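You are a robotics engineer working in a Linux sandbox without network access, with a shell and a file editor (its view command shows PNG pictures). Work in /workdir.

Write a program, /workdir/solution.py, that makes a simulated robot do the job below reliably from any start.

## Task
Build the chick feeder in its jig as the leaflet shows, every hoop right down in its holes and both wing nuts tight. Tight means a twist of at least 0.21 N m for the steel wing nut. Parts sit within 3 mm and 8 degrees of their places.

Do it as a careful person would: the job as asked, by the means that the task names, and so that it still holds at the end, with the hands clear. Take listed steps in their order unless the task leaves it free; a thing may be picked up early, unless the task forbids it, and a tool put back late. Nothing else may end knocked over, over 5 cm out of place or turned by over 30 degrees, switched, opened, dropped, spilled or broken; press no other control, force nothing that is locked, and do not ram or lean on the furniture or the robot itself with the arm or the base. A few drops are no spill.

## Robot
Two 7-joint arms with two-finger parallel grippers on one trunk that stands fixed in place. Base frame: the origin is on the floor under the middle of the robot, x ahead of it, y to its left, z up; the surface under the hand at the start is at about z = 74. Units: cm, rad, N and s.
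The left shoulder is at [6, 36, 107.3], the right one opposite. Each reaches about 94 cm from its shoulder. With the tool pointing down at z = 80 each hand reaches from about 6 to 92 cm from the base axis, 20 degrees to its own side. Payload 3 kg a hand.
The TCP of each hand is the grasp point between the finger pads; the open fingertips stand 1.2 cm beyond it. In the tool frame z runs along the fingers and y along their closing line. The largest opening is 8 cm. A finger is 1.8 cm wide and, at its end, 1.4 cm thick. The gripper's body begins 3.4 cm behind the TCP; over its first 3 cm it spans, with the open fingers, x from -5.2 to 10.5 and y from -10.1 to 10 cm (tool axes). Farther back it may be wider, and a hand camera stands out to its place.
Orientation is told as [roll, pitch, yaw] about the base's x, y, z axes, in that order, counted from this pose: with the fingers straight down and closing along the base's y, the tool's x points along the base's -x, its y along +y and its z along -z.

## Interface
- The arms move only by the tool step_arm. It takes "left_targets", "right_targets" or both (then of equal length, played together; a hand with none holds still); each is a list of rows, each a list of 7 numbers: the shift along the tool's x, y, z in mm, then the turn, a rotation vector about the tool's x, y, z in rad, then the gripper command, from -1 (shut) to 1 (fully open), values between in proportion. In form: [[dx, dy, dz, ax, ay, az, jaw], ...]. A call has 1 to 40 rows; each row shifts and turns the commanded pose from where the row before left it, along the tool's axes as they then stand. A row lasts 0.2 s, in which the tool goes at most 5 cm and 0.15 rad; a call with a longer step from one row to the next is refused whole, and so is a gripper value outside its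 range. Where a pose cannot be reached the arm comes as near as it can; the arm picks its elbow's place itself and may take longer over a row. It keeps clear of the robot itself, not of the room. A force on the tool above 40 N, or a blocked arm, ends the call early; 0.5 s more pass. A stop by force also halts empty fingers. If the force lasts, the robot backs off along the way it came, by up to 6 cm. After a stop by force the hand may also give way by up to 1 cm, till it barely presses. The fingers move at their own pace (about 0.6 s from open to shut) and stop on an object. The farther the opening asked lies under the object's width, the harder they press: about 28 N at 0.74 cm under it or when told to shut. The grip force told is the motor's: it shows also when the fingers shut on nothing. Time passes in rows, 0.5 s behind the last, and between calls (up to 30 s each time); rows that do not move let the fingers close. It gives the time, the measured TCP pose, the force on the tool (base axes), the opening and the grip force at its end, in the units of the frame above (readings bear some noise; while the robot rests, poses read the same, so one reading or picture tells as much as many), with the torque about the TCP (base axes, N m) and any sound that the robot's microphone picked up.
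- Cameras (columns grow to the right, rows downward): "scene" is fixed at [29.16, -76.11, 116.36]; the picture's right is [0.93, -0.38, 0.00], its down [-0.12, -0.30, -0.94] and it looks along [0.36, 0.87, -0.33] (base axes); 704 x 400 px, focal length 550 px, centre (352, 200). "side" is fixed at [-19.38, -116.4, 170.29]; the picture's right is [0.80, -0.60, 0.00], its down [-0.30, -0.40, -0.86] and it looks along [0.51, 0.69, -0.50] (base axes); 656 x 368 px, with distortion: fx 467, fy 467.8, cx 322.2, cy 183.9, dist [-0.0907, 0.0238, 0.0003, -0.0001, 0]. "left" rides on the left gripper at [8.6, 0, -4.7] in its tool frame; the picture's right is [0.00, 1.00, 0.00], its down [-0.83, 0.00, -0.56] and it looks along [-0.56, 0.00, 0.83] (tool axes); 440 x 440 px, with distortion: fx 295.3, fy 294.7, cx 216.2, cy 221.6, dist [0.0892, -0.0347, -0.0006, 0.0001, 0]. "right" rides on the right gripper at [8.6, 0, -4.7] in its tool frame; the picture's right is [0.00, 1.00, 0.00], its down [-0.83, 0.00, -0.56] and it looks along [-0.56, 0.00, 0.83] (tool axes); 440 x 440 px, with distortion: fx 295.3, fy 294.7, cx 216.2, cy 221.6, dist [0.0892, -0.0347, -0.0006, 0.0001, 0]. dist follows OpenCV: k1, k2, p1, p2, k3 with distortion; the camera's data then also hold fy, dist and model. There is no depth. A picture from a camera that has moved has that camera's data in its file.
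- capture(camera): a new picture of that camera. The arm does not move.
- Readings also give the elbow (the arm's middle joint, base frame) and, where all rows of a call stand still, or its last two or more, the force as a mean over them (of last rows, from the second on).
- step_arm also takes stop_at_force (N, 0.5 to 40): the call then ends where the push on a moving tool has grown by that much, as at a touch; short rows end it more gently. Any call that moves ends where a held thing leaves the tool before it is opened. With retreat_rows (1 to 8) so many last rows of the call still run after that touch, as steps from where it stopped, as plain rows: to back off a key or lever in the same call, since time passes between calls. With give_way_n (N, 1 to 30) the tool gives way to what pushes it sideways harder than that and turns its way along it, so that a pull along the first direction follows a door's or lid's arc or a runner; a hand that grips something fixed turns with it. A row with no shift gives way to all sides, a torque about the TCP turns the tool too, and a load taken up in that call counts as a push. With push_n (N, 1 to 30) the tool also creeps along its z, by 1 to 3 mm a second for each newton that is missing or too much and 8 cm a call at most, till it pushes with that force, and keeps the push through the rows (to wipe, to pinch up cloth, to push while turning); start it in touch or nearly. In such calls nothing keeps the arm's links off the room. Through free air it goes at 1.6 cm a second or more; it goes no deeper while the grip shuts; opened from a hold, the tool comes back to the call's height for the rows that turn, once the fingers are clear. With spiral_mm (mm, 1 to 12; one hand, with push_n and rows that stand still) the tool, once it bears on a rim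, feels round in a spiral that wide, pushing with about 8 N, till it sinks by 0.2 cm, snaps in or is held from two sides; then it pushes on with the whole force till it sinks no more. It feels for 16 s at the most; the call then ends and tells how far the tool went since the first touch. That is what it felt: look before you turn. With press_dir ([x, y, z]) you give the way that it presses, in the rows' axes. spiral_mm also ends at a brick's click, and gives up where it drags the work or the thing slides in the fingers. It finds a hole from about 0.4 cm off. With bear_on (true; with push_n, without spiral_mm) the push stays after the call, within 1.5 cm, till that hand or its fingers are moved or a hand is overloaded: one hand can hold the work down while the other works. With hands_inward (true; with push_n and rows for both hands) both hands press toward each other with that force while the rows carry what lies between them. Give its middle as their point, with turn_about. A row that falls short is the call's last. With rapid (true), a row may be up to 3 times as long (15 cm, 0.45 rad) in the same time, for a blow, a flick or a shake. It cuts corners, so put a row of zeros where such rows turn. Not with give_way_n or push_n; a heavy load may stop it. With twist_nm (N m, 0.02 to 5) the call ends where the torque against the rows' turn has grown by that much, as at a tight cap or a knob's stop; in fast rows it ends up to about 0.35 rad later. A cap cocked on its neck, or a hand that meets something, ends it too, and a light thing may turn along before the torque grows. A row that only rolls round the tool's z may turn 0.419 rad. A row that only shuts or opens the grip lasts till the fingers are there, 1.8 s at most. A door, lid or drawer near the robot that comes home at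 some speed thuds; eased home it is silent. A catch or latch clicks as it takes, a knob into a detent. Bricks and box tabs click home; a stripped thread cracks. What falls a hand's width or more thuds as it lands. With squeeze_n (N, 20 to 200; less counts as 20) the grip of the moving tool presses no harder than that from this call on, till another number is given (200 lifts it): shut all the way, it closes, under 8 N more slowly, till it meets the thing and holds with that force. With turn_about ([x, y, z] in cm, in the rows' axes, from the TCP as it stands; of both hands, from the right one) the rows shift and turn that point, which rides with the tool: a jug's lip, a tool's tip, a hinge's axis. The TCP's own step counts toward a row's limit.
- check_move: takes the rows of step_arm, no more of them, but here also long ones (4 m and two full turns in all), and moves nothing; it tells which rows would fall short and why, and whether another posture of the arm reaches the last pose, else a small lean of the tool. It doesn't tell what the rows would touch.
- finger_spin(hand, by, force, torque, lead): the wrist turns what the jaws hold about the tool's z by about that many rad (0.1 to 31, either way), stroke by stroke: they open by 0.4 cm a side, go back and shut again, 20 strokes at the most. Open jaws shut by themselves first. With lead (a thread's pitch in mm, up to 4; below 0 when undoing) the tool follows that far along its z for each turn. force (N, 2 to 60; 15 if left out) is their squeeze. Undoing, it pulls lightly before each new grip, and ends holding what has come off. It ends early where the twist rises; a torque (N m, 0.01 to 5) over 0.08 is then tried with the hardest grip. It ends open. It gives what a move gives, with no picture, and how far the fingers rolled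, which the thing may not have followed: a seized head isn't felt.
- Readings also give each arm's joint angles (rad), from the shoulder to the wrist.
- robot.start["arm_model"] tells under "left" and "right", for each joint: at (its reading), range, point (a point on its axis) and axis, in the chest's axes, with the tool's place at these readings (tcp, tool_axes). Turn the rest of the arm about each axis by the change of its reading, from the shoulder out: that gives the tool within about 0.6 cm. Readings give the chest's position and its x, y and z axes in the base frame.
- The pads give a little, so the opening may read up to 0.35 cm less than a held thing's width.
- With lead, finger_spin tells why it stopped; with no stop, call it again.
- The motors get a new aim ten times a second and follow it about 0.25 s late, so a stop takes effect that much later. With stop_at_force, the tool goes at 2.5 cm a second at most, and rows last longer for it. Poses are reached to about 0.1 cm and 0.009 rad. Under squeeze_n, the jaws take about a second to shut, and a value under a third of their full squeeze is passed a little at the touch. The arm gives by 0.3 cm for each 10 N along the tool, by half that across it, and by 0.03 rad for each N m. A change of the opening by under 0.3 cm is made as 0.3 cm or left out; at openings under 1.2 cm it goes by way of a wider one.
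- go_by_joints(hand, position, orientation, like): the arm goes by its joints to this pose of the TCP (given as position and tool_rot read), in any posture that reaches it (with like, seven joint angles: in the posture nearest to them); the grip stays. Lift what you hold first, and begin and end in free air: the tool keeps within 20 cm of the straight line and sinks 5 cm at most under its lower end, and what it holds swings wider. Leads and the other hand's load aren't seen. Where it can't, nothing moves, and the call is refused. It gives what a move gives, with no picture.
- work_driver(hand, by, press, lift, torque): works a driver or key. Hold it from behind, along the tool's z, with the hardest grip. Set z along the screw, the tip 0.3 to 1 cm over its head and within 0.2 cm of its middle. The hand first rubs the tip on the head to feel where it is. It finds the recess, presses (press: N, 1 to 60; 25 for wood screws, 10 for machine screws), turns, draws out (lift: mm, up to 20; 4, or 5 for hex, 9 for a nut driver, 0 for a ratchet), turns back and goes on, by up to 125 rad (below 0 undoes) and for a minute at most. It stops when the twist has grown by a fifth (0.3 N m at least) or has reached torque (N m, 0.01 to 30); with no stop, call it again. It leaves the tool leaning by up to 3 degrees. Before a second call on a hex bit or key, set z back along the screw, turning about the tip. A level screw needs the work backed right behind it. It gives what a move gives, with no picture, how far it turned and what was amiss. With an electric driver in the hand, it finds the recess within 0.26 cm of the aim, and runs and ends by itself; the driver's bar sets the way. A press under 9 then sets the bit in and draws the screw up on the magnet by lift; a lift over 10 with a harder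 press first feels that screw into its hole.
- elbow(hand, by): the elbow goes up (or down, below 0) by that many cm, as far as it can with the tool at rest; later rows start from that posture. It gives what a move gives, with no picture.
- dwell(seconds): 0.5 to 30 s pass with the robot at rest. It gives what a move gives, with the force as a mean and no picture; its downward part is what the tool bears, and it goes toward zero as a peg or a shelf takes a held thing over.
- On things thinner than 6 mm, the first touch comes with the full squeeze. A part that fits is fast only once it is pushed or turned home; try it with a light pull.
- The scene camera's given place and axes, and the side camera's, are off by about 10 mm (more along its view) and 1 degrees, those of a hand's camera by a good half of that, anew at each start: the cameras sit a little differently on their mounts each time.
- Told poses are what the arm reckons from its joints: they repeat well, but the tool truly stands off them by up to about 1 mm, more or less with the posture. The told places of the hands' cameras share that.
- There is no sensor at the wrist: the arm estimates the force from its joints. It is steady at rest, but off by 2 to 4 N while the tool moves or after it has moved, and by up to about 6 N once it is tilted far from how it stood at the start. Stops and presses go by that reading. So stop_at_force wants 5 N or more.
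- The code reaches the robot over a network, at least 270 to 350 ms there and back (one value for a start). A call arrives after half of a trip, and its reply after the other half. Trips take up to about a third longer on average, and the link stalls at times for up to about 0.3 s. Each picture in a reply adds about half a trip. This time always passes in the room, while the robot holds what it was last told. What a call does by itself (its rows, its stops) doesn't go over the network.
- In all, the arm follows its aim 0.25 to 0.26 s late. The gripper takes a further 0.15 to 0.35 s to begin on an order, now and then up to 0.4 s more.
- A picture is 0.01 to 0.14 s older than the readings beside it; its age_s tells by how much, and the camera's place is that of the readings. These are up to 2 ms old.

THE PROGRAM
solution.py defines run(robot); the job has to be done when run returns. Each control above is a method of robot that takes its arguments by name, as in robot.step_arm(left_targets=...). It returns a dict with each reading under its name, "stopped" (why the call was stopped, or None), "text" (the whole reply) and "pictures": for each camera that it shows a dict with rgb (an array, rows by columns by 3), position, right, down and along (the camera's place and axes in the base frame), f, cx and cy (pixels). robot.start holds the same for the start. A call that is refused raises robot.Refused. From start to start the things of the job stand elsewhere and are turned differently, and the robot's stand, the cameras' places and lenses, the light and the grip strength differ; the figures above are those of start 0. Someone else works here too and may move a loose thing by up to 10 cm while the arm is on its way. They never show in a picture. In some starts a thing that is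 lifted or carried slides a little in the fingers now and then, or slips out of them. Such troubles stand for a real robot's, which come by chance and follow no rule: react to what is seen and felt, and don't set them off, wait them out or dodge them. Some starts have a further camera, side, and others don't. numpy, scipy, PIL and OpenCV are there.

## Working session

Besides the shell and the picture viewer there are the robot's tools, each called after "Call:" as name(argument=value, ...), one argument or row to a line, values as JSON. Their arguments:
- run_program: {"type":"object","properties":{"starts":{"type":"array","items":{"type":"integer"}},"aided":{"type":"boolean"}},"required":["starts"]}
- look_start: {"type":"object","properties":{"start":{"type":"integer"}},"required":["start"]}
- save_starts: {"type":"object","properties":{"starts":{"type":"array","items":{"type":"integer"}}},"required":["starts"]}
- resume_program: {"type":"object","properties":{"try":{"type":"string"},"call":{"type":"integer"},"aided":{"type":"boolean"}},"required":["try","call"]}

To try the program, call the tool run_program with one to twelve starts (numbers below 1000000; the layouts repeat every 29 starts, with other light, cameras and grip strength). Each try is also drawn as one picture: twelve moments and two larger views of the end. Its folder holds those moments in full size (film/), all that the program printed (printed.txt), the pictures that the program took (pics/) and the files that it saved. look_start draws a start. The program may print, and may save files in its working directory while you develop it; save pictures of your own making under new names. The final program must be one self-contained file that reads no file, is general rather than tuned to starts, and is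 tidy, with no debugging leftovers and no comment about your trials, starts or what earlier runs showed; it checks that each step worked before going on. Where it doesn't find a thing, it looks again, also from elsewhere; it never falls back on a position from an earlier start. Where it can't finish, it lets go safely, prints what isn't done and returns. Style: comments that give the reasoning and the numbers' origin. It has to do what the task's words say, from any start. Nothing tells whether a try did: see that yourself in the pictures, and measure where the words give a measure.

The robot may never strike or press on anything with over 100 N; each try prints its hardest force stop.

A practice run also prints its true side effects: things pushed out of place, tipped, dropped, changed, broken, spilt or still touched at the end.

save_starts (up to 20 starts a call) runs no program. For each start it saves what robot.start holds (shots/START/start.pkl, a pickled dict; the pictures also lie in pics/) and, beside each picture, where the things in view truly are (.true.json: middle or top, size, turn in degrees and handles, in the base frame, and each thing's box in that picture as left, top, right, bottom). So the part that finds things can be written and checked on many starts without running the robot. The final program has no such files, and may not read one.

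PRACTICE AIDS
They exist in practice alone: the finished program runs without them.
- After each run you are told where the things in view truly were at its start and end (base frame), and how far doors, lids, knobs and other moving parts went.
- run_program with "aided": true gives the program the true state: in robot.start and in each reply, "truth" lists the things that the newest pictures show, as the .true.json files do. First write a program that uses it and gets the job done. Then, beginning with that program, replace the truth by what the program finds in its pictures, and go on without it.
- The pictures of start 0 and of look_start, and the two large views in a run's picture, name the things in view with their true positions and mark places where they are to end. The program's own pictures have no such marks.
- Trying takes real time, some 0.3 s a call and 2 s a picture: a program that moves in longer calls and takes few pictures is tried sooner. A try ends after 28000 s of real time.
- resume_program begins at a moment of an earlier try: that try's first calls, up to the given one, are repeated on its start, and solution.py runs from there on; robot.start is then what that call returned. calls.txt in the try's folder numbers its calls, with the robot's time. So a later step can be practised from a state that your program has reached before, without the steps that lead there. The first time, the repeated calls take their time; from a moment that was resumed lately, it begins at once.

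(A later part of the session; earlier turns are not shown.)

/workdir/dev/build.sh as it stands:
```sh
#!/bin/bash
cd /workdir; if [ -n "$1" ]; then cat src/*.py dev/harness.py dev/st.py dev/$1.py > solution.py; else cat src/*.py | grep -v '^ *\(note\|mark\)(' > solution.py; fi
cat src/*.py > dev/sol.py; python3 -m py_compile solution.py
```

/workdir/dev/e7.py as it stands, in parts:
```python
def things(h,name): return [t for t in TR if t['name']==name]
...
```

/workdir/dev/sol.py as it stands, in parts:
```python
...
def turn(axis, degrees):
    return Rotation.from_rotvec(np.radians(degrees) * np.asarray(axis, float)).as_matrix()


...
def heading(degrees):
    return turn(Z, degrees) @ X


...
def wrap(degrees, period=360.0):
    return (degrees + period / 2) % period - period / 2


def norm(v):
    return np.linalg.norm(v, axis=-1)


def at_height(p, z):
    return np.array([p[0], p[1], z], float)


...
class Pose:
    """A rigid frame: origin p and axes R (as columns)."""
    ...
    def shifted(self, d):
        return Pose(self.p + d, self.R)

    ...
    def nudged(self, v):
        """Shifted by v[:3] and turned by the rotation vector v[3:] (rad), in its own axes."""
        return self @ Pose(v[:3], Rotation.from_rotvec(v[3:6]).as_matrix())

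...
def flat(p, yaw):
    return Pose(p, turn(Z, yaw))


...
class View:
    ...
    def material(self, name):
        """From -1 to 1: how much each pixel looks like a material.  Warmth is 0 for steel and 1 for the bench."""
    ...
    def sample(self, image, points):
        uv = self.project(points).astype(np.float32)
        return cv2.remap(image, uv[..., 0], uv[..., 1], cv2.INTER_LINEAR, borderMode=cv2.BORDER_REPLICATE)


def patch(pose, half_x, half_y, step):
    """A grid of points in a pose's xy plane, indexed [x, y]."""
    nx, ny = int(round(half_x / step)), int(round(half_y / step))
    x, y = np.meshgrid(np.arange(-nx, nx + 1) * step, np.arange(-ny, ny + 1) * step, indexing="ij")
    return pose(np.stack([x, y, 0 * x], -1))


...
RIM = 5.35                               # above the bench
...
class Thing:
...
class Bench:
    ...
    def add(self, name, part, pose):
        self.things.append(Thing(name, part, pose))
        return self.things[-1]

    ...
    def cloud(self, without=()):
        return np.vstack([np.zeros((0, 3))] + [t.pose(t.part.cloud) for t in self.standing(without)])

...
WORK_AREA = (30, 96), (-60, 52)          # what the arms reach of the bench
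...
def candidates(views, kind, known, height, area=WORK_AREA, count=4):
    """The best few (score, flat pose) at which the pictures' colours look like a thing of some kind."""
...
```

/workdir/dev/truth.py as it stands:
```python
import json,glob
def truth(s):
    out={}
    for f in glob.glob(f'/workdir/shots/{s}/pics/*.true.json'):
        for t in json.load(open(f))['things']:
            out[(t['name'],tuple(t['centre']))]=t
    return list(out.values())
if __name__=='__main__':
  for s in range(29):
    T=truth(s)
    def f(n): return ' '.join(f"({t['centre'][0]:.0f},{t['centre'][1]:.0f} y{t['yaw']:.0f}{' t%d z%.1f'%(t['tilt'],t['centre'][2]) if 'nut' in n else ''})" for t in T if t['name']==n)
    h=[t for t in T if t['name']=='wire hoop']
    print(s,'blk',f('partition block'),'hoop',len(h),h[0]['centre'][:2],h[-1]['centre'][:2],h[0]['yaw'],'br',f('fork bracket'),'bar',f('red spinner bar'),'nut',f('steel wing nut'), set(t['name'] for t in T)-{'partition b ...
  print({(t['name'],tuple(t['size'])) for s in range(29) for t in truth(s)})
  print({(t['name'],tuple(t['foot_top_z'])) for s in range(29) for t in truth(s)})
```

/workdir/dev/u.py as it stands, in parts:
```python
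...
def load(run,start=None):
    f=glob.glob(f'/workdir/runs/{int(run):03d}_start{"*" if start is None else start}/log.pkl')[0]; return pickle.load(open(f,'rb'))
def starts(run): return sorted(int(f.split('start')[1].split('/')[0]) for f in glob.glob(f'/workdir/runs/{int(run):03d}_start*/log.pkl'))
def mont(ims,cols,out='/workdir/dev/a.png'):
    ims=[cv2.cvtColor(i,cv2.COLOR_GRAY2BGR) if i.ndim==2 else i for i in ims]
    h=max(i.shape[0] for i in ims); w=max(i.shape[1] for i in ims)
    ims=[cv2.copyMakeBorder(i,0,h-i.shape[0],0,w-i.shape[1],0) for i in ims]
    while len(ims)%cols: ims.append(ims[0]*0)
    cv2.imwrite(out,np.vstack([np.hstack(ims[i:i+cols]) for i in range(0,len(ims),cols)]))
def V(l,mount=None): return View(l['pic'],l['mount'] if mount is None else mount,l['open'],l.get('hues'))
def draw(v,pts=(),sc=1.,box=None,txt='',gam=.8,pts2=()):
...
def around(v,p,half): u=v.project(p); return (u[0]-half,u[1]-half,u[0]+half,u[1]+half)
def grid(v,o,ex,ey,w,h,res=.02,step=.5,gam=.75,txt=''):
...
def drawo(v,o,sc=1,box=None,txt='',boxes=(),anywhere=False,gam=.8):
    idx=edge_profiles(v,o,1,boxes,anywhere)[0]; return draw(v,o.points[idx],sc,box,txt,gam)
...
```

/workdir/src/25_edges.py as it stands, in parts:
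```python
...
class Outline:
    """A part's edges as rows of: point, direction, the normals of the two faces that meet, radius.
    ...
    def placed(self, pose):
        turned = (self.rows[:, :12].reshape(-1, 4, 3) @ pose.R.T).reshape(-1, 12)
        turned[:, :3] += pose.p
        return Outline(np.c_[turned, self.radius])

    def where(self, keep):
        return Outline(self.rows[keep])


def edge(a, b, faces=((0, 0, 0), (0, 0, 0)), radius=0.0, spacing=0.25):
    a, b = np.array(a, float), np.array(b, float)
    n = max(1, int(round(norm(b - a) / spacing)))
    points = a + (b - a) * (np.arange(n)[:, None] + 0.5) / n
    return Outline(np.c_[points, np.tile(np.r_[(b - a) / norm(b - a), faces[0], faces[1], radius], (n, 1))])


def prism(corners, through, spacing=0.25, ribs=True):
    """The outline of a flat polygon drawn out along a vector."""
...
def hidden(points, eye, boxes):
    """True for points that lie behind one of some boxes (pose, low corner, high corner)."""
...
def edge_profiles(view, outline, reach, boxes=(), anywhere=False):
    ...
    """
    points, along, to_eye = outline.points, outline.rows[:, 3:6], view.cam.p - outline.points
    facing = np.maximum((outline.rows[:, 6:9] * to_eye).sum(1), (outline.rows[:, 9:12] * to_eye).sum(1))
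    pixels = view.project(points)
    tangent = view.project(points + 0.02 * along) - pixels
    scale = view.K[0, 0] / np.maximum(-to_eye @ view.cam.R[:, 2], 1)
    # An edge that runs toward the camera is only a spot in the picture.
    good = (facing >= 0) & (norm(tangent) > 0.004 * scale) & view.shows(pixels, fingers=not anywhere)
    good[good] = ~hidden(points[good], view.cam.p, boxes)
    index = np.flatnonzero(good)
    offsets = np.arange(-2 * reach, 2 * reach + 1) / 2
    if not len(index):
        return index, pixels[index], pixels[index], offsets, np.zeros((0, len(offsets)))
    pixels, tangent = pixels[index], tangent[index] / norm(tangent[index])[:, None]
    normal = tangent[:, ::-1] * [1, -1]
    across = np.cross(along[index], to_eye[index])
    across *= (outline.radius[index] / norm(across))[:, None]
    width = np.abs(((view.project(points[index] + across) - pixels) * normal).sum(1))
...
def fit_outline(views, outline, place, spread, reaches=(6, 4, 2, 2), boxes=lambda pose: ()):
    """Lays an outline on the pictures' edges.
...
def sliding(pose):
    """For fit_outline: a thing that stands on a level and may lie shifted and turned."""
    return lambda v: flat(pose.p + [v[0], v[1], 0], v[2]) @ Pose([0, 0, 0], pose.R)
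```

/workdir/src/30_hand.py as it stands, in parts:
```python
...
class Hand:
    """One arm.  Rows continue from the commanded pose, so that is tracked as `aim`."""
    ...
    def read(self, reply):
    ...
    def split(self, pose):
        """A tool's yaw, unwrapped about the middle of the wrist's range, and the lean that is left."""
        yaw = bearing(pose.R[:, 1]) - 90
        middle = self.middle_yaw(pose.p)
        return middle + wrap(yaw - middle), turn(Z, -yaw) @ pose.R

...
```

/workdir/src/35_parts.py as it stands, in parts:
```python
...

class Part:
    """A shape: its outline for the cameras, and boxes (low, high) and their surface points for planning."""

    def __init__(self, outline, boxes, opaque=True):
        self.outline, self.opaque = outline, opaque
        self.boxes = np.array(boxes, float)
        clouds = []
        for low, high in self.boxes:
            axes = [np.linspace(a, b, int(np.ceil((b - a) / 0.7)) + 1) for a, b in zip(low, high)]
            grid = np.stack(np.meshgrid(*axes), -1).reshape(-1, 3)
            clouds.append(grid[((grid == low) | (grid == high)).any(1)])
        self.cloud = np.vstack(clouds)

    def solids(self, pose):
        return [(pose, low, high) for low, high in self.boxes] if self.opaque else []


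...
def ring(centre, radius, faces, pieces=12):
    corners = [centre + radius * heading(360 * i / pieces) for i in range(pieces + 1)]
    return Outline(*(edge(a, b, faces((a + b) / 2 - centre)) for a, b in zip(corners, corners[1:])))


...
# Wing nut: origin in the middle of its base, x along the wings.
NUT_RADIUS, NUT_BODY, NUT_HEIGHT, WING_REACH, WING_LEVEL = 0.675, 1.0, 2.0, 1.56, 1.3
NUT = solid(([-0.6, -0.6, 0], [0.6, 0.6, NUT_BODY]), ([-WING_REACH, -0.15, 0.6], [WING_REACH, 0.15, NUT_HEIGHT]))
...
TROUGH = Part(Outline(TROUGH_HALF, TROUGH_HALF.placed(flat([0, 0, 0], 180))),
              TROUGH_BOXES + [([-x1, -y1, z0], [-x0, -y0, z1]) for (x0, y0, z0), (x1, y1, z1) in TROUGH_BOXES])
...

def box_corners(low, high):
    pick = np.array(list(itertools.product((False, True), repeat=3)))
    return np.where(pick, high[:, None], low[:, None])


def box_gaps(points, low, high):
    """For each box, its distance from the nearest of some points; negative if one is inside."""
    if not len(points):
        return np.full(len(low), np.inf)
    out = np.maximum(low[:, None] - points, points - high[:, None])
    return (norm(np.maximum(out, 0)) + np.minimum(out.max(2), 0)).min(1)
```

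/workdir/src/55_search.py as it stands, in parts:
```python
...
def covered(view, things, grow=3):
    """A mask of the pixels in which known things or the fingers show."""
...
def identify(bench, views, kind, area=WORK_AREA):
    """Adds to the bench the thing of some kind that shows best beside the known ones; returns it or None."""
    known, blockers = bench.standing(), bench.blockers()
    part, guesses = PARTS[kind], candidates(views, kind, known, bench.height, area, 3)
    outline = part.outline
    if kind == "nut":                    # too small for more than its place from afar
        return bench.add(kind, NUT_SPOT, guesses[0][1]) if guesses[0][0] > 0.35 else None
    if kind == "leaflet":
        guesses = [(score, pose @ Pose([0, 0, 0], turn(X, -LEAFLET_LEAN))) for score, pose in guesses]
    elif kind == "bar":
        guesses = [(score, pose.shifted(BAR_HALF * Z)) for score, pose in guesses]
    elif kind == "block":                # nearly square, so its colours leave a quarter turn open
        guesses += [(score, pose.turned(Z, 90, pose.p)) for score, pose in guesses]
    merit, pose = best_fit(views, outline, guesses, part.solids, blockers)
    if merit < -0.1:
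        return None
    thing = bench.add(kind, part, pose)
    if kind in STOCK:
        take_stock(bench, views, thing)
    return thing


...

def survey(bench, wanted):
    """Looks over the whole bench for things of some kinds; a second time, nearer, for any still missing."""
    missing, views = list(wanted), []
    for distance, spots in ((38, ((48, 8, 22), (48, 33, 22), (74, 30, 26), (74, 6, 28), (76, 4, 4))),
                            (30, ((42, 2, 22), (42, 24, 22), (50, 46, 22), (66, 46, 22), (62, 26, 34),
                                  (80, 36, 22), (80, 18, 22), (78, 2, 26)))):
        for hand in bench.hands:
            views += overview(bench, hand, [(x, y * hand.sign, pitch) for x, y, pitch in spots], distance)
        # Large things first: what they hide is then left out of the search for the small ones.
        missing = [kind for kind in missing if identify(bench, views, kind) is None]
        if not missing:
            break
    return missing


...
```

Call:
run_program(
  starts=[16,17,18,19,20,21,22,6],
  aided=true,
)

```text
start 16: the program ran to its end; ended at 128 s after 69 calls; force stops 0; side effects: none; picture: runs/019_start16/film.png
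truly, at the start (base frame, cm): trough partition middle [58.5, 25.9, 77.2], turned -63.0 degrees; trough partition middle [60.3, 22.4, 77.2], turned -63.0 degrees; wire hoop middle [74.9, 14.9, 77.5], turned -94.0 degrees; wire hoop middle [74.6, 11.6, 77.5], turned -94.0 degrees; wire hoop middle [74.4, 8.4, 77.5], turned -94.0 degrees; wire hoop middle [74.2, 5.2, 77.5], turned -94.0 degrees; wire hoop middle [74.0, 2.0, 77.5], turned -94.0 degrees; wire hoop middle [73.7, -1.1, 77.5], turned -94.0 degrees; wire hoop middle [73.5, -4.4, 77.5], turned -94.0 degrees; wire hoop middle [73.3, -7.5, 77.5], turned -94.0 degrees; fork bracket middle [56.5, -40.9, 80.2], turned 141.0 degrees; fork bracket middle [48.9, -24.6, 80.2], turned 172.0 degrees; red spinner bar middle [76.2, -26.4, 74.8], turned 94.0 degrees; steel wing nut middle [67.8, -16.3, 74.7], turned 38.0 degrees; steel wing nut middle [69.8, -21.4, 74.7], turned 101.0 degrees; feeder trough middle [59.0, -7.0, 77.3], turned -90.0 degrees
truly, at the end (base frame, cm): trough partition middle [58.5, 25.9, 77.2], turned -63.0 degrees; trough partition middle [60.3, 22.4, 77.2], turned -63.0 degrees; wire hoop middle [74.9, 14.9, 77.5], turned -94.0 degrees; wire hoop middle [74.6, 11.6, 77.5], turned -94.0 degrees; wire hoop middle [74.4, 8.4, 77.5], turned -94.0 degrees; wire hoop middle [74.2, 5.2, 77.5], turned -94.0 degrees; wire hoop middle [74.0, 2.0, 77.5], turned -94.0 degrees; wire hoop middle [73.7, -1.1, 77.5], turned -94.0 degrees; wire hoop middle [73.5, -4.4, 77.5], turned -94.0 degrees; wire hoop middle [73.3, -7.5, 77.5], turned -94.0 degrees; fork bracket middle [56.5, -40.9, 80.2], turned 141.0 degrees; fork bracket middle [48.9, -24.6, 80.2], turned 172.0 degrees; red spinner bar middle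 [76.2, -26.4, 74.8], turned 94.0 degrees; steel wing nut middle [67.8, -16.3, 74.7], turned 38.0 degrees; steel wing nut middle [69.8, -21.4, 74.7], turned 101.0 degrees; partition block middle [59.4, 24.1, 75.0], turned -63.0 degrees
missing []
[-0.501 -0.639  0.319  2.731  0.223  1.033 -0.361]
[-0.152 -0.606 -0.021  2.735 -0.016  1.012 -0.164] [ 39.97 -41.92 103.91]

start 17: the program ran to its end; ended at 131 s after 69 calls; force stops 0; side effects: none; picture: runs/019_start17/film.png
truly, at the start (base frame, cm): trough partition middle [55.4, 24.5, 77.2], turned -88.0 degrees; trough partition middle [55.6, 20.5, 77.2], turned -88.0 degrees; wire hoop middle [74.5, 20.1, 77.5], turned -97.0 degrees; wire hoop middle [74.1, 16.8, 77.5], turned -97.0 degrees; wire hoop middle [73.7, 13.6, 77.5], turned -97.0 degrees; wire hoop middle [73.3, 10.4, 77.5], turned -97.0 degrees; wire hoop middle [72.9, 7.3, 77.5], turned -97.0 degrees; wire hoop middle [72.5, 4.2, 77.5], turned -97.0 degrees; wire hoop middle [72.1, 0.9, 77.5], turned -97.0 degrees; wire hoop middle [71.7, -2.2, 77.5], turned -97.0 degrees; fork bracket middle [57.2, -35.2, 80.2], turned -85.0 degrees; fork bracket middle [63.8, -44.9, 80.2], turned -156.0 degrees; red spinner bar middle [42.4, -21.1, 74.8], turned 71.0 degrees; steel wing nut middle [75.3, -14.9, 74.7], turned -77.0 degrees; steel wing nut middle [69.7, -32.5, 74.7], turned 132.0 degrees; partition block middle [55.5, 22.5, 75.0], turned -88.0 degrees
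truly, at the end (base frame, cm): trough partition middle [55.4, 24.5, 77.2], turned -88.0 degrees; trough partition middle [55.6, 20.5, 77.2], turned -88.0 degrees; wire hoop middle [74.5, 20.1, 77.5], turned -97.0 degrees; wire hoop middle [74.1, 16.8, 77.5], turned -97.0 degrees; wire hoop middle [73.7, 13.6, 77.5], turned -97.0 degrees; wire hoop middle [73.3, 10.4, 77.5], turned -97.0 degrees; wire hoop middle [72.9, 7.3, 77.5], turned -97.0 degrees; wire hoop middle [72.5, 4.2, 77.5], turned -97.0 degrees; wire hoop middle [72.1, 0.9, 77.5], turned -97.0 degrees; wire hoop middle [71.7, -2.2, 77.5], turned -97.0 degrees; fork bracket middle [57.2, -35.2, 80.2], turned -85.0 degrees; fork bracket middle [63.8, -44.9, 80.2], turned -156.0 degrees; red spinner bar middle [42.4, -21.1, 74.8], turned 71.0 degrees; steel wing nut middle [75.3, -14.9, 74.7], turned -77.0 degrees; steel wing nut middle [69.7, -32.5, 74.7], turned 132.0 degrees; partition block middle [55.5, 22.5, 75.0], turned -88.0 degrees
missing []
[-0.463 -0.632  0.281  2.735  0.199  1.026 -0.335]
[-0.15  -0.609 -0.023  2.737 -0.012  1.012 -0.162] [ 40.   -41.95 103.98]

start 18: the program ran to its end; ended at 123 s after 67 calls; force stops 0; side effects: none; picture: runs/019_start18/film.png
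truly, at the start (base frame, cm): trough partition middle [51.4, 26.5, 77.2], turned -103.0 degrees; trough partition middle [50.5, 22.6, 77.2], turned -103.0 degrees; wire hoop middle [75.7, 28.0, 77.5], turned -88.0 degrees; wire hoop middle [75.9, 24.6, 77.5], turned -88.0 degrees; wire hoop middle [76.0, 21.4, 77.5], turned -88.0 degrees; wire hoop middle [76.1, 18.3, 77.5], turned -88.0 degrees; wire hoop middle [76.2, 15.1, 77.5], turned -88.0 degrees; wire hoop middle [76.4, 12.0, 77.5], turned -88.0 degrees; wire hoop middle [76.5, 8.7, 77.5], turned -88.0 degrees; wire hoop middle [76.6, 5.6, 77.5], turned -88.0 degrees; fork bracket middle [45.5, -14.9, 80.2], turned 43.0 degrees; fork bracket middle [61.7, -29.9, 80.2], turned 83.0 degrees; red spinner bar middle [78.9, -23.6, 74.8], turned -86.0 degrees; steel wing nut middle [67.1, -10.3, 74.7], turned -78.0 degrees; steel wing nut middle [72.1, -3.6, 75.0], turned -75.0 degrees; partition block middle [50.9, 24.6, 75.0], turned -103.0 degrees
truly, at the end (base frame, cm): trough partition middle [51.4, 26.5, 77.2], turned -103.0 degrees; trough partition middle [50.5, 22.6, 77.2], turned -103.0 degrees; wire hoop middle [75.7, 28.0, 77.5], turned -88.0 degrees; wire hoop middle [75.9, 24.6, 77.5], turned -88.0 degrees; wire hoop middle [76.0, 21.4, 77.5], turned -88.0 degrees; wire hoop middle [76.1, 18.3, 77.5], turned -88.0 degrees; wire hoop middle [76.2, 15.1, 77.5], turned -88.0 degrees; wire hoop middle [76.4, 12.0, 77.5], turned -88.0 degrees; wire hoop middle [76.5, 8.7, 77.5], turned -88.0 degrees; wire hoop middle [76.6, 5.6, 77.5], turned -88.0 degrees; fork bracket middle [45.5, -14.9, 80.2], turned 43.0 degrees; fork bracket middle [61.7, -29.9, 80.2], turned 83.0 degrees; red spinner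 bar middle [78.9, -23.6, 74.8], turned -86.0 degrees; steel wing nut middle [67.1, -10.3, 74.7], turned -78.0 degrees; steel wing nut middle [72.1, -3.6, 75.0], turned -75.0 degrees; partition block middle [50.9, 24.6, 75.0], turned -103.0 degrees
missing []
[ 0.054 -0.62  -0.225  2.733 -0.155  1.018 -0.047]
[-0.152 -0.607 -0.023  2.737 -0.016  1.009 -0.161] [ 40.05 -42.04 103.94]

start 19: the program ran to its end; ended at 132 s after 69 calls; force stops 0; side effects: none; picture: runs/019_start19/film.png
truly, at the start (base frame, cm): trough partition middle [55.8, 31.9, 77.2], turned -106.0 degrees; trough partition middle [54.6, 28.1, 77.2], turned -106.0 degrees; wire hoop middle [75.8, 26.7, 77.5], turned -97.0 degrees; wire hoop middle [75.4, 23.4, 77.5], turned -97.0 degrees; wire hoop middle [75.0, 20.2, 77.5], turned -97.0 degrees; wire hoop middle [74.6, 17.0, 77.5], turned -97.0 degrees; wire hoop middle [74.2, 13.8, 77.5], turned -97.0 degrees; wire hoop middle [73.8, 10.8, 77.5], turned -97.0 degrees; wire hoop middle [73.4, 7.5, 77.5], turned -97.0 degrees; wire hoop middle [73.1, 4.4, 77.5], turned -97.0 degrees; fork bracket middle [71.6, -24.3, 80.2], turned 28.0 degrees; fork bracket middle [47.0, -16.7, 80.2], turned 71.0 degrees; red spinner bar middle [78.0, -20.1, 74.8], turned -90.0 degrees; steel wing nut middle [68.3, -6.2, 74.7], turned 16.0 degrees; steel wing nut middle [72.2, -14.7, 74.7], turned -121.0 degrees; feeder trough middle [59.0, -2.0, 77.3], turned -90.0 degrees
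truly, at the end (base frame, cm): trough partition middle [55.8, 31.9, 77.2], turned -106.0 degrees; trough partition middle [54.6, 28.1, 77.2], turned -106.0 degrees; wire hoop middle [75.8, 26.7, 77.5], turned -97.0 degrees; wire hoop middle [75.4, 23.4, 77.5], turned -97.0 degrees; wire hoop middle [75.0, 20.2, 77.5], turned -97.0 degrees; wire hoop middle [74.6, 17.0, 77.5], turned -97.0 degrees; wire hoop middle [74.2, 13.8, 77.5], turned -97.0 degrees; wire hoop middle [73.8, 10.8, 77.5], turned -97.0 degrees; wire hoop middle [73.4, 7.5, 77.5], turned -97.0 degrees; wire hoop middle [73.1, 4.4, 77.5], turned -97.0 degrees; fork bracket middle [71.6, -24.3, 80.2], turned 28.0 degrees; fork bracket middle [47.0, -16.7, 80.2], turned 71.0 degrees; red spinner bar middle [78.0, -20.1, 74.8], turned -90.0 degrees; steel wing nut middle [68.3, -6.2, 74.7], turned 16.0 degrees; steel wing nut middle [72.2, -14.7, 74.7], turned -121.0 degrees; partition block middle [55.2, 30.0, 75.0], turned -106.0 degrees
missing []
[ 0.134 -0.634 -0.304  2.73  -0.202  1.033 -0.009]
[-0.148 -0.606 -0.024  2.733 -0.014  1.018 -0.162] [ 40.01 -41.92 103.98]

start 20: the program ran to its end; ended at 132 s after 69 calls; force stops 0; side effects: none; picture: runs/019_start20/film.png
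truly, at the start (base frame, cm): trough partition middle [53.7, 36.7, 77.2], turned -107.0 degrees; trough partition middle [52.5, 32.9, 77.2], turned -107.0 degrees; wire hoop middle [81.8, 28.6, 77.5], turned -98.0 degrees; wire hoop middle [81.4, 25.4, 77.5], turned -98.0 degrees; wire hoop middle [81.0, 22.2, 77.5], turned -98.0 degrees; wire hoop middle [80.5, 19.0, 77.5], turned -98.0 degrees; wire hoop middle [80.1, 15.8, 77.5], turned -98.0 degrees; wire hoop middle [79.7, 12.8, 77.5], turned -98.0 degrees; wire hoop middle [79.2, 9.5, 77.5], turned -98.0 degrees; wire hoop middle [78.8, 6.4, 77.5], turned -98.0 degrees; fork bracket middle [53.3, -9.6, 80.2], turned -146.0 degrees; fork bracket middle [50.7, -29.9, 80.2], turned 138.0 degrees; red spinner bar middle [82.6, -13.8, 74.8], turned -90.0 degrees; steel wing nut middle [73.4, -16.7, 74.7], turned -76.0 degrees; steel wing nut middle [72.0, -5.3, 74.7], turned -100.0 degrees; feeder trough middle [64.0, 3.0, 77.3], turned -90.0 degrees
truly, at the end (base frame, cm): trough partition middle [53.7, 36.7, 77.2], turned -107.0 degrees; trough partition middle [52.5, 32.9, 77.2], turned -107.0 degrees; wire hoop middle [81.8, 28.6, 77.5], turned -98.0 degrees; wire hoop middle [81.4, 25.4, 77.5], turned -98.0 degrees; wire hoop middle [81.0, 22.2, 77.5], turned -98.0 degrees; wire hoop middle [80.5, 19.0, 77.5], turned -98.0 degrees; wire hoop middle [80.1, 15.8, 77.5], turned -98.0 degrees; wire hoop middle [79.7, 12.8, 77.5], turned -98.0 degrees; wire hoop middle [79.2, 9.5, 77.5], turned -98.0 degrees; wire hoop middle [78.8, 6.4, 77.5], turned -98.0 degrees; fork bracket middle [53.3, -9.6, 80.2], turned -146.0 degrees; fork bracket middle [50.7, -29.9, 80.2], turned 138.0 degrees; red spinner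 bar middle [82.6, -13.8, 74.8], turned -90.0 degrees; steel wing nut middle [73.4, -16.7, 74.7], turned -76.0 degrees; steel wing nut middle [72.0, -5.3, 74.7], turned -100.0 degrees; partition block middle [53.1, 34.8, 75.0], turned -107.0 degrees
missing []
[-0.443 -0.627  0.262  2.735  0.187  1.025 -0.326]
[-0.161 -0.606 -0.016  2.737 -0.005  1.012 -0.171] [ 39.93 -42.02 103.83]

start 21: the program ran to its end; ended at 132 s after 69 calls; force stops 0; side effects: none; picture: runs/019_start21/film.png
truly, at the start (base frame, cm): trough partition middle [58.3, 34.4, 77.2], turned -75.0 degrees; trough partition middle [59.3, 30.5, 77.2], turned -75.0 degrees; wire hoop middle [76.5, 30.8, 77.5], turned -87.0 degrees; wire hoop middle [76.7, 27.5, 77.5], turned -87.0 degrees; wire hoop middle [76.8, 24.3, 77.5], turned -87.0 degrees; wire hoop middle [77.0, 21.1, 77.5], turned -87.0 degrees; wire hoop middle [77.1, 17.9, 77.5], turned -87.0 degrees; wire hoop middle [77.3, 14.8, 77.5], turned -87.0 degrees; wire hoop middle [77.4, 11.5, 77.5], turned -87.0 degrees; wire hoop middle [77.6, 8.4, 77.5], turned -87.0 degrees; fork bracket middle [65.3, -30.3, 80.2], turned -99.0 degrees; fork bracket middle [45.5, -30.4, 80.2], turned -155.0 degrees; red spinner bar middle [82.8, -15.8, 74.8], turned -90.0 degrees; steel wing nut middle [72.4, -17.1, 74.7], turned -60.0 degrees; steel wing nut middle [74.4, -27.7, 74.7], turned 98.0 degrees; feeder trough middle [64.0, -2.0, 77.3], turned -90.0 degrees
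truly, at the end (base frame, cm): trough partition middle [58.3, 34.4, 77.2], turned -75.0 degrees; trough partition middle [59.3, 30.5, 77.2], turned -75.0 degrees; wire hoop middle [76.5, 30.8, 77.5], turned -87.0 degrees; wire hoop middle [76.7, 27.5, 77.5], turned -87.0 degrees; wire hoop middle [76.8, 24.3, 77.5], turned -87.0 degrees; wire hoop middle [77.0, 21.1, 77.5], turned -87.0 degrees; wire hoop middle [77.1, 17.9, 77.5], turned -87.0 degrees; wire hoop middle [77.3, 14.8, 77.5], turned -87.0 degrees; wire hoop middle [77.4, 11.5, 77.5], turned -87.0 degrees; wire hoop middle [77.6, 8.4, 77.5], turned -87.0 degrees; fork bracket middle [65.3, -30.3, 80.2], turned -99.0 degrees; fork bracket middle [45.5, -30.4, 80.2], turned -155.0 degrees; red spinner bar middle [82.8, -15.8, 74.8], turned -90.0 degrees; steel wing nut middle [72.4, -17.1, 74.7], turned -60.0 degrees; steel wing nut middle [74.4, -27.7, 74.7], turned 98.0 degrees; partition block middle [58.8, 32.4, 75.0], turned -75.0 degrees
missing []
[-0.236 -0.618  0.059  2.744  0.045  1.009 -0.208]
[-0.236 -0.613  0.063  2.742  0.044  1.011 -0.204] [ 39.88 -41.89 103.85]

start 22: the program ran to its end; ended at 127 s after 69 calls; force stops 0; side effects: none; picture: runs/019_start22/film.png
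truly, at the start (base frame, cm): trough partition middle [47.7, 16.4, 77.2], turned -66.0 degrees; trough partition middle [49.3, 12.7, 77.2], turned -66.0 degrees; wire hoop middle [77.3, 14.8, 77.5], turned -107.0 degrees; wire hoop middle [76.3, 11.6, 77.5], turned -107.0 degrees; wire hoop middle [75.4, 8.6, 77.5], turned -107.0 degrees; wire hoop middle [74.5, 5.5, 77.5], turned -107.0 degrees; wire hoop middle [73.5, 2.4, 77.5], turned -107.0 degrees; wire hoop middle [72.6, -0.5, 77.5], turned -107.0 degrees; wire hoop middle [71.7, -3.7, 77.5], turned -107.0 degrees; wire hoop middle [70.8, -6.6, 77.5], turned -107.0 degrees; fork bracket middle [49.2, -31.6, 80.2], turned -72.0 degrees; fork bracket middle [62.8, -39.2, 80.2], turned 106.0 degrees; red spinner bar middle [81.2, -28.9, 74.8], turned 93.0 degrees; steel wing nut middle [68.1, -22.6, 74.7], turned -123.0 degrees; steel wing nut middle [75.1, -27.3, 74.7], turned -20.0 degrees; partition block middle [48.5, 14.6, 75.0], turned -66.0 degrees
truly, at the end (base frame, cm): trough partition middle [47.7, 16.4, 77.2], turned -66.0 degrees; trough partition middle [49.3, 12.7, 77.2], turned -66.0 degrees; wire hoop middle [77.3, 14.8, 77.5], turned -107.0 degrees; wire hoop middle [76.3, 11.6, 77.5], turned -107.0 degrees; wire hoop middle [75.4, 8.6, 77.5], turned -107.0 degrees; wire hoop middle [74.5, 5.5, 77.5], turned -107.0 degrees; wire hoop middle [73.5, 2.4, 77.5], turned -107.0 degrees; wire hoop middle [72.6, -0.5, 77.5], turned -107.0 degrees; wire hoop middle [71.7, -3.7, 77.5], turned -107.0 degrees; wire hoop middle [70.8, -6.6, 77.5], turned -107.0 degrees; fork bracket middle [49.2, -31.6, 80.2], turned -72.0 degrees; fork bracket middle [62.8, -39.2, 80.2], turned 106.0 degrees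; red spinner bar middle [81.2, -28.9, 74.8], turned 93.0 degrees; steel wing nut middle [68.1, -22.6, 74.7], turned -123.0 degrees; steel wing nut middle [75.1, -27.3, 74.7], turned -20.0 degrees; partition block middle [48.5, 14.6, 75.0], turned -66.0 degrees
missing []
[-0.506 -0.641  0.325  2.731  0.227  1.033 -0.36 ]
[-0.15  -0.609 -0.024  2.737 -0.016  1.012 -0.159] [ 39.97 -41.98 103.95]

start 6: the program ran to its end; ended at 123 s after 69 calls; force stops 0; side effects: none; picture: runs/019_start6/film.png
truly, at the start (base frame, cm): trough partition middle [54.1, 24.3, 77.2], turned -82.0 degrees; trough partition middle [54.7, 20.4, 77.2], turned -82.0 degrees; wire hoop middle [70.7, 19.4, 77.5], turned -78.0 degrees; wire hoop middle [71.4, 16.1, 77.5], turned -78.0 degrees; wire hoop middle [72.0, 13.0, 77.5], turned -78.0 degrees; wire hoop middle [72.7, 9.9, 77.5], turned -78.0 degrees; wire hoop middle [73.3, 6.7, 77.5], turned -78.0 degrees; wire hoop middle [74.0, 3.7, 77.5], turned -78.0 degrees; wire hoop middle [74.6, 0.5, 77.5], turned -78.0 degrees; wire hoop middle [75.3, -2.6, 77.5], turned -78.0 degrees; fork bracket middle [69.7, -38.3, 80.2], turned 76.0 degrees; fork bracket middle [50.1, -39.2, 80.2], turned 22.0 degrees; red spinner bar middle [79.9, -29.4, 74.8], turned -91.0 degrees; steel wing nut middle [69.7, -15.0, 75.0], turned -74.0 degrees; steel wing nut middle [72.7, -23.8, 74.7], turned -96.0 degrees; partition block middle [54.4, 22.3, 75.0], turned -82.0 degrees
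truly, at the end (base frame, cm): trough partition middle [54.1, 24.3, 77.2], turned -82.0 degrees; trough partition middle [54.7, 20.4, 77.2], turned -82.0 degrees; wire hoop middle [70.7, 19.4, 77.5], turned -78.0 degrees; wire hoop middle [71.4, 16.1, 77.5], turned -78.0 degrees; wire hoop middle [72.0, 13.0, 77.5], turned -78.0 degrees; wire hoop middle [72.7, 9.9, 77.5], turned -78.0 degrees; wire hoop middle [73.3, 6.7, 77.5], turned -78.0 degrees; wire hoop middle [74.0, 3.7, 77.5], turned -78.0 degrees; wire hoop middle [74.6, 0.5, 77.5], turned -78.0 degrees; wire hoop middle [75.3, -2.6, 77.5], turned -78.0 degrees; fork bracket middle [69.7, -38.3, 80.2], turned 76.0 degrees; fork bracket middle [50.1, -39.2, 80.2], turned 22.0 degrees; red spinner bar middle [79.9, -29.4, 74.8], turned -91.0 degrees; steel wing nut middle [69.7, -15.0, 75.0], turned -74.0 degrees; steel wing nut middle [72.7, -23.8, 74.7], turned -96.0 degrees; partition block middle [54.4, 22.3, 75.0], turned -82.0 degrees
missing []
[ 0.047 -0.621 -0.22   2.737 -0.143  1.018 -0.059]
[-0.148 -0.604 -0.026  2.735 -0.014  1.012 -0.162] [ 40.04 -41.95 103.88]
```

```bash
cd /workdir/dev; cat > nd.py <<'E'
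from u import *
def nutdata(run=19):
    out=[]
    for s in starts(run):
        L=load(run,s)
        for k in (0,1):
            ls=[l for l in L if l['tag']=='nut%d'%k]
            p=np.array(eval([x for x in open(f'/workdir/runs/{run:03d}_start{s}/notes.txt') if f' nut {k} ' in x][0].split(None,5)[5]))
            t=min([t for l in ls for t in l['truth'] if 'nut' in t['name']],key=lambda t:norm(np.array(t['centre'][:2])-p[:2]))
            out.append((s,k,[V(l) for l in ls],p,t,ls))
    return out
E
cat > t.py <<'E'
from nd import *
D=nutdata(); ims=[]
for s,k,vs,p,t,ls in [D[i] for i in (0,1,3,7,8,10,13)]:
    for v in vs: ims.append(draw(v,[],2.2,around(v,t['centre'],45),f"{s} y{t['yaw']:.0f} t{t['tilt']}"))
mont([ims[3*i+j] for j in range(3) for i in range(7)],7)
E
python3 t.py
```

```text
(no output)
```

View /workdir/dev/a.png

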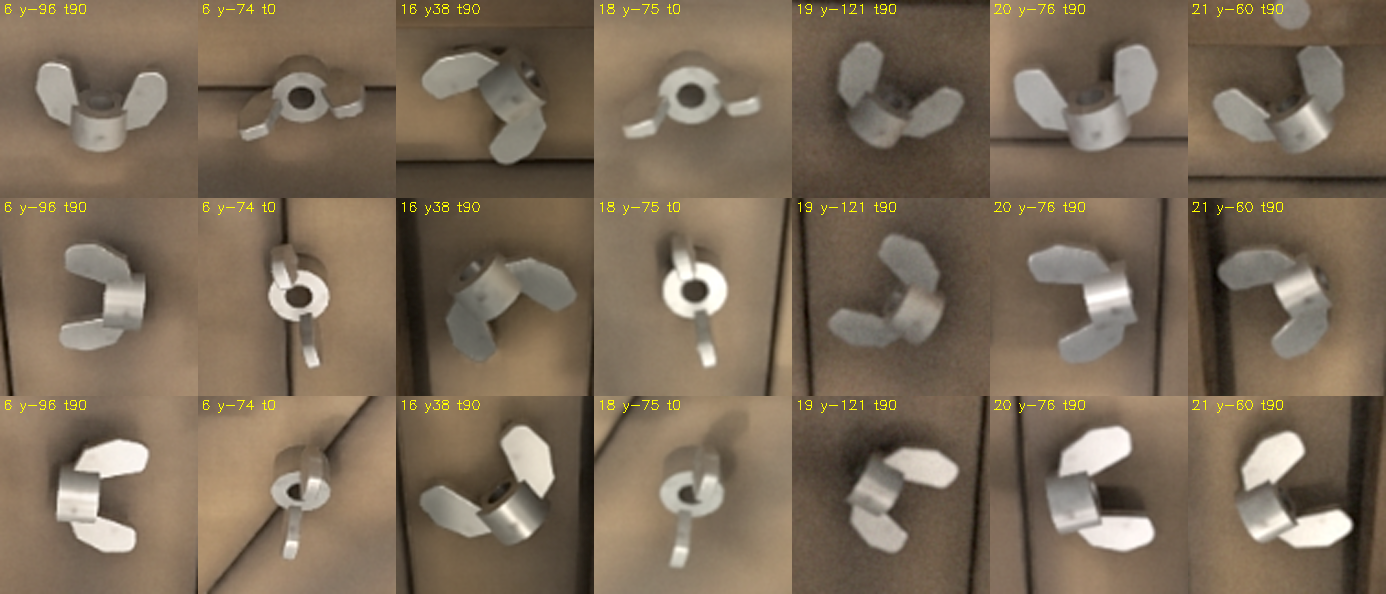

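```bash
cd /workdir/dev; cat > t.py <<'E'
from nd import *
D=nutdata(); ims=[]
for i,j in ((0,0),(10,0),(0,2)):
    s,k,vs,p,t,ls=D[i]; h=ls[0]['trough'][0][2]-RIM
    ex=heading(t['yaw']); ey=np.cross(Z,ex)
    c=np.array(t['centre']); c[2]=h+.675+.12
    ims.append(grid(vs[j],c,ex,ey,4,3.2,.009,.25,txt=str(s)))
mont(ims,3)
E
python3 t.py
```

```text
(no output)
```

View /workdir/dev/a.png

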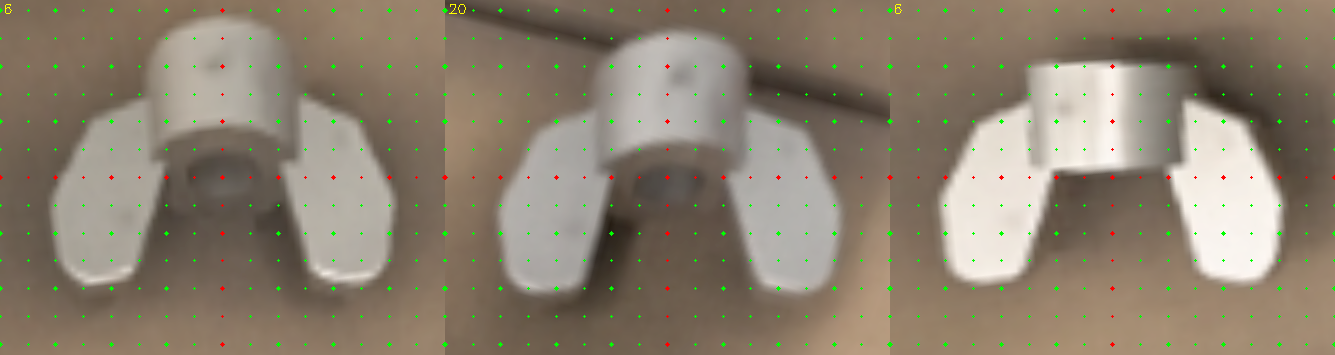

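```bash
cd /workdir; python3 - <<'E'
def sub(f,a,b,c=1):
    s=open(f).read(); assert a in s,(f,a); open(f,'w').write(s.replace(a,b,c))
sub('src/35_parts.py','''    def __init__(self, outline, boxes, opaque=True):
        self.outline, self.opaque = outline, opaque
        self.boxes = np.array(boxes, float)
''','''    def __init__(self, outline, boxes, opaque=True, pieces=None):
        self.outline, self.opaque = outline, opaque
        self.boxes = np.array(boxes, float)
        self.pieces = pieces or list(box_corners(self.boxes[:, 0], self.boxes[:, 1]))   # convex, for its silhouette
''')
s=open('src/35_parts.py').read()
a=s.index('def box_corners'); b=s.index('def box_gaps')
bc=s[a:b]; s=s[:a]+s[b:]; s=s.replace('class Part:',bc+'class Part:',1)
a=s.index('NUT_RADIUS,'); b=s.index('NUT_SPOT')
s=s[:a]+'''NUT_RADIUS, NUT_BODY, NUT_HEIGHT, WING_REACH, WING_LEVEL = 0.7, 0.97, 2.0, 1.54, 1.3
WING = np.array([[0.68, 0, 0.33], [1.2, 0, 0.55], [WING_REACH, 0, WING_LEVEL], [1.47, 0, 1.8], [1.3, 0, 1.98],
                 [0.84, 0, 1.92], [0.55, 0, NUT_BODY]])
WINGS = [prism(WING * [k, 1, 1] - 0.13 * Y, 0.26 * Y, 0.15, ribs=False) for k in (-1, 1)]
NUT_RIMS = Outline(ring(0 * Z, NUT_RADIUS, lambda out: (out, -Z), 20), ring(NUT_BODY * Z, NUT_RADIUS, lambda out: (out, Z), 20))
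NUT = Part(Outline(*(wing.where(np.abs(wing.points[:, 0]) + wing.points[:, 2].clip(NUT_BODY) > NUT_RADIUS + NUT_BODY) for wing in WINGS),
                   NUT_RIMS, ring(0 * Z, 0.31, lambda out: (-Z, -Z)), ring(NUT_BODY * Z, 0.31, lambda out: (Z, Z)),
                   edge(0.05 * Z, 0.9 * Z, radius=NUT_RADIUS, spacing=0.12)),
           [([-0.62, -0.3, 0], [0.62, 0.3, NUT_BODY]), ([-0.3, -0.62, 0], [0.3, 0.62, NUT_BODY]),
            ([0.8, -0.13, 0.65], [1.4, 0.13, 1.9]), ([-1.4, -0.13, 0.65], [-0.8, 0.13, 1.9])],
           pieces=[NUT_RIMS.points] + [wing.points for wing in WINGS])
'''+s[b:]
open('src/35_parts.py','w').write(s)
sub('src/25_edges.py','''    good[good] = ~hidden(points[good], view.cam.p, boxes)
''','''    surface = points + to_eye * (outline.radius / norm(to_eye))[:, None] * 1.5
    good[good] = ~hidden(surface[good], view.cam.p, boxes)
''')
sub('src/55_search.py','def survey(','''def match_shape(views, part, material, rests, centre, reach, known, step=0.06):
    """Slides a part's silhouette over close pictures, for each of some poses that it may rest in.

    Returns (share, pose), the best first; the share of the silhouette that shows the material runs from -1 to 1.
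    """
    middle = part.cloud.mean(0)
    size = 1.5 * norm(part.cloud - middle).max()
    level = Pose(at_height(centre, np.mean([rest(middle)[2] for rest in rests])))
    grid, n = patch(level, reach + size, reach + size, step), int(size / step)
    maps = [view.sample(np.where(covered(view, known, 1), -0.1, view.material(material)).astype(np.float32), grid)
            for view in views]
    found = []
    for rest in rests:
        pose, total, area = rest.shifted(at_height(centre - rest(middle), 0)), 0, 0
        for view, seen in zip(views, maps):
            mask = np.zeros((2 * n + 1, 2 * n + 1), np.uint8)
            for piece in part.pieces:
                way = pose(piece) - view.cam.p
                cast = view.cam.p + way * ((level.p[2] - view.cam.p[2]) / way[:, 2:]) - level.p
                cv2.fillConvexPoly(mask, cv2.convexHull(np.int32(16 * (cast[:, 1::-1] / step + n))), 1, shift=4)
            total, area = total + cv2.matchTemplate(seen, mask.astype(np.float32), cv2.TM_CCORR), area + int(mask.sum())
        i, j = np.unravel_index(total.argmax(), total.shape)
        found.append((total[i, j], total[i, j] / area, pose.shifted(grid[i + n, j + n] - level.p)))
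    return [match[1:] for match in sorted(found, key=lambda match: -match[0])]


def survey(''')
E
dev/build.sh; cd dev; cat > t.py <<'E'
from nd import *
import time
D=nutdata(); ims=[]
for s,k,vs,p,t,ls in D:
    vs=vs[:2]; T=TT(ls[0]); h=T.p[2]-RIM; t0=time.time()
    rests=[flat([0,0,h],y) for y in range(0,180,15)]+[flat([0,0,h+NUT_RADIUS],y)@Pose([0,0,0],turn(X,90)) for y in range(0,360,15)]
    m=match_shape(vs,NUT,'steel',rests,p,2.5,[Thing('t',TROUGH,T)])
    g=m[0][1]
    place=lambda v: sliding(g)(v).nudged([0,0,0,0,0,np.radians(v[3])]).shifted(v[4]*Z)
    P,sh=fit_outline(vs,NUT.outline,place,np.array([.1,.1,6,6,.05]),(5,3,2,1.5),NUT.solids)
    print(s,k,'%.2f %.2f'%(m[0][0],sh),'err',P(Z)-t['centre'],'yaw %.1f'%wrap(P.yaw-t['yaw'],360 if t['tilt'] else 180),'tilt %.0f roll %.1f'%(np.degrees(np.arccos(P.R[2,2]))-t['tilt'],np.degrees(P.R[2,0])),'%.1fs'%(time.time()-t0))
    if len(ims)<12: ims.append(drawo(vs[k],NUT.outline.placed(P),2.8,around(vs[k],P(Z),40),'',NUT.solids(P)))
mont(ims,6)
E
python3 t.py
```

```text
6 0 0.73 0.90 err [ 0.024 -0.006 -0.049] yaw 0.6 tilt -0 roll -0.5 0.1s
6 1 -0.00 0.85 err [ 0.023  0.026 -0.089] yaw -0.2 tilt 0 roll 0.0 0.1s
16 0 0.60 0.89 err [ 0.061 -0.068 -0.108] yaw -0.4 tilt -0 roll -0.4 0.1s
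16 1 0.54 0.83 err [ 0.066 -0.047 -0.119] yaw -0.6 tilt -0 roll -0.6 0.1s
17 0 0.72 0.89 err [-0.046  0.026  0.074] yaw -0.1 tilt -0 roll -1.3 0.1s
17 1 0.75 0.88 err [-0.028 -0.027  0.086] yaw -0.1 tilt -0 roll 0.9 0.1s
18 0 0.75 0.88 err [-0.005 -0.022 -0.021] yaw 0.9 tilt -0 roll 0.8 0.1s
18 1 0.16 0.80 err [-0.009 -0.117 -0.085] yaw -0.8 tilt 0 roll 0.0 0.1s
19 0 0.74 0.84 err [ 0.009  0.001 -0.046] yaw -0.7 tilt -0 roll 1.9 0.1s
19 1 0.63 0.89 err [ 0.062  0.009 -0.093] yaw -0.4 tilt -0 roll -0.4 0.1s
20 0 0.66 0.89 err [-0.06  -0.059 -0.115] yaw 0.5 tilt -0 roll 1.0 0.1s
20 1 -0.86 0.06 err [11.55  59.231  0.207] yaw 100.0 tilt -90 roll 0.0 0.1s
21 0 0.65 0.85 err [-0.025 -0.029 -0.009] yaw 1.0 tilt -0 roll 1.9 0.1s
21 1 0.60 0.82 err [-0.055 -0.013 -0.005] yaw 0.4 tilt -0 roll -1.7 0.1s
22 0 0.65 0.88 err [-0.017 -0.031 -0.065] yaw 1.0 tilt -0 roll 0.3 0.1s
22 1 0.55 0.88 err [ 0.003 -0.035  0.001] yaw 1.0 tilt -0 roll -2.1 0.1s
```

View /workdir/dev/a.png

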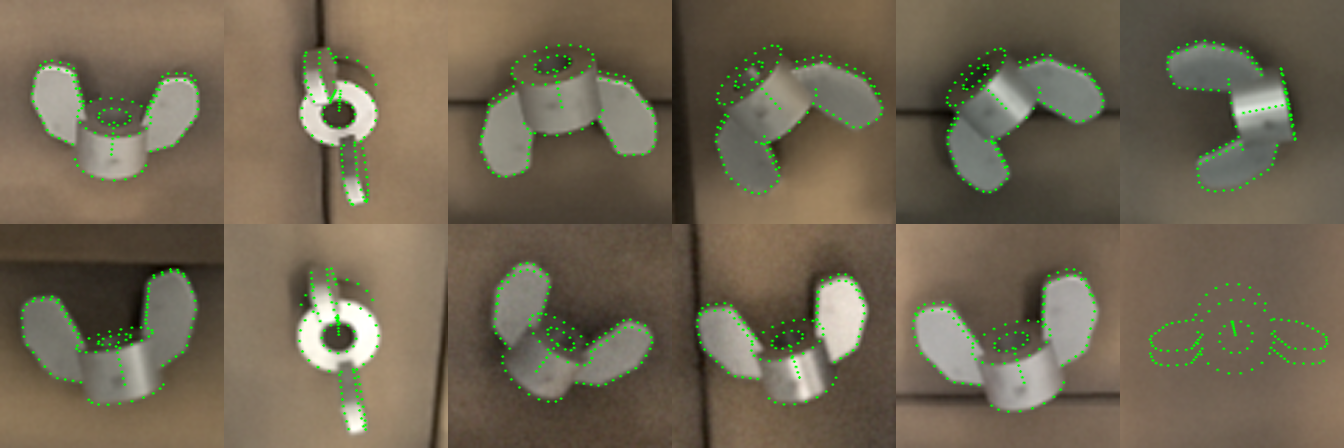

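```bash
cd /workdir/dev; cat > sv.py <<'E'
from u import *
class FakeBench(Bench):
    def __init__(s,h): s.things=[]; s.height=h; s.hands=[]
def bench_of(run,s,i=0):
    import sol
    S=pickle.load(open(f'/workdir/runs/{run:03d}_start{s}/marks.pkl','rb'))[i]
    B=FakeBench(S['height'])
    for n,p,P,_,seat,tight in S['things']:
        t=B.add(n,getattr(sol,p),Pose(*P)); t.seat=seat and Pose(*seat)
    B.trough=B.things[0]
    for side,d in zip(('left','right'),S['hands']):
        h=Hand.__new__(Hand); h.side=side; h.sign=1 if side=='left' else -1; h.held=None; h.trough=Pose(*d['trough']); h.aim=h.pose=Pose(*d['aim']); B.hands.append(h); setattr(B,side,h)
    return B
E
cat > t.py <<'E'
from sv import *
for run in (17,19):
  for s in starts(run):
    B=bench_of(run,s); L=load(run,s); vs=[V(l) for l in L[:25] if l['tag']=='overview']
    N=[np.array(t['centre'][:2]) for t in truth(s%29) if 'nut' in t['name']]
    c=candidates(vs,'nut',[t for t in B.things if t.name!='nut'],B.height,WORK_AREA,5)
    print(s,len(vs),' '.join(('*%.2f'%sc if min(norm(n-P.p[:2]) for n in N)<1.5 else '%.2f(%.0f,%.0f)'%(sc,*P.p[:2])) for sc,P in c))
E
python3 t.py
```

```text
1 10 *0.93 *0.72 0.26(73,-22) 0.24(72,-38) 0.23(96,-32)
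4 10 *0.90 *0.89 0.69(93,22) 0.68(87,-20) 0.68(89,-20)
6 10 *0.85 *0.69 0.43(50,-43) 0.27(72,-46) 0.26(69,-46)
7 10 *0.91 *0.89 0.33(94,-26) 0.24(82,-33) 0.24(58,-33)
10 10 *0.95 *0.91 0.72(93,20) 0.69(95,-22) 0.66(96,20)
11 10 *0.93 *0.88 0.56(89,42) 0.46(94,18) 0.35(65,46)
13 10 *0.86 *0.80 0.71(93,-19) 0.71(93,22) 0.69(96,-18)
15 10 *0.90 *0.79 0.42(96,26) 0.34(93,26) 0.24(78,-22)
6 10 *0.86 *0.69 0.47(50,-43) 0.27(71,-46) 0.26(69,-46)
16 10 *0.84 *0.78 0.27(70,-20) 0.25(90,18) 0.23(77,-39)
17 10 *0.95 *0.85 0.42(83,-50) 0.33(96,-28) 0.29(60,-53)
18 10 *0.76 *0.71 0.51(84,51) 0.40(84,48) 0.36(95,-28)
19 10 *0.81 *0.80 0.70(96,-22) 0.61(93,-23) 0.48(91,-23)
20 10 *0.85 0.79(83,52) 0.69(96,20) *0.68 0.61(83,48)
21 10 *0.92 *0.82 0.68(92,-20) 0.64(94,-20) 0.35(90,-20)
22 10 *0.85 *0.75 0.22(80,-18) 0.21(81,-41) 0.21(60,-48)
```

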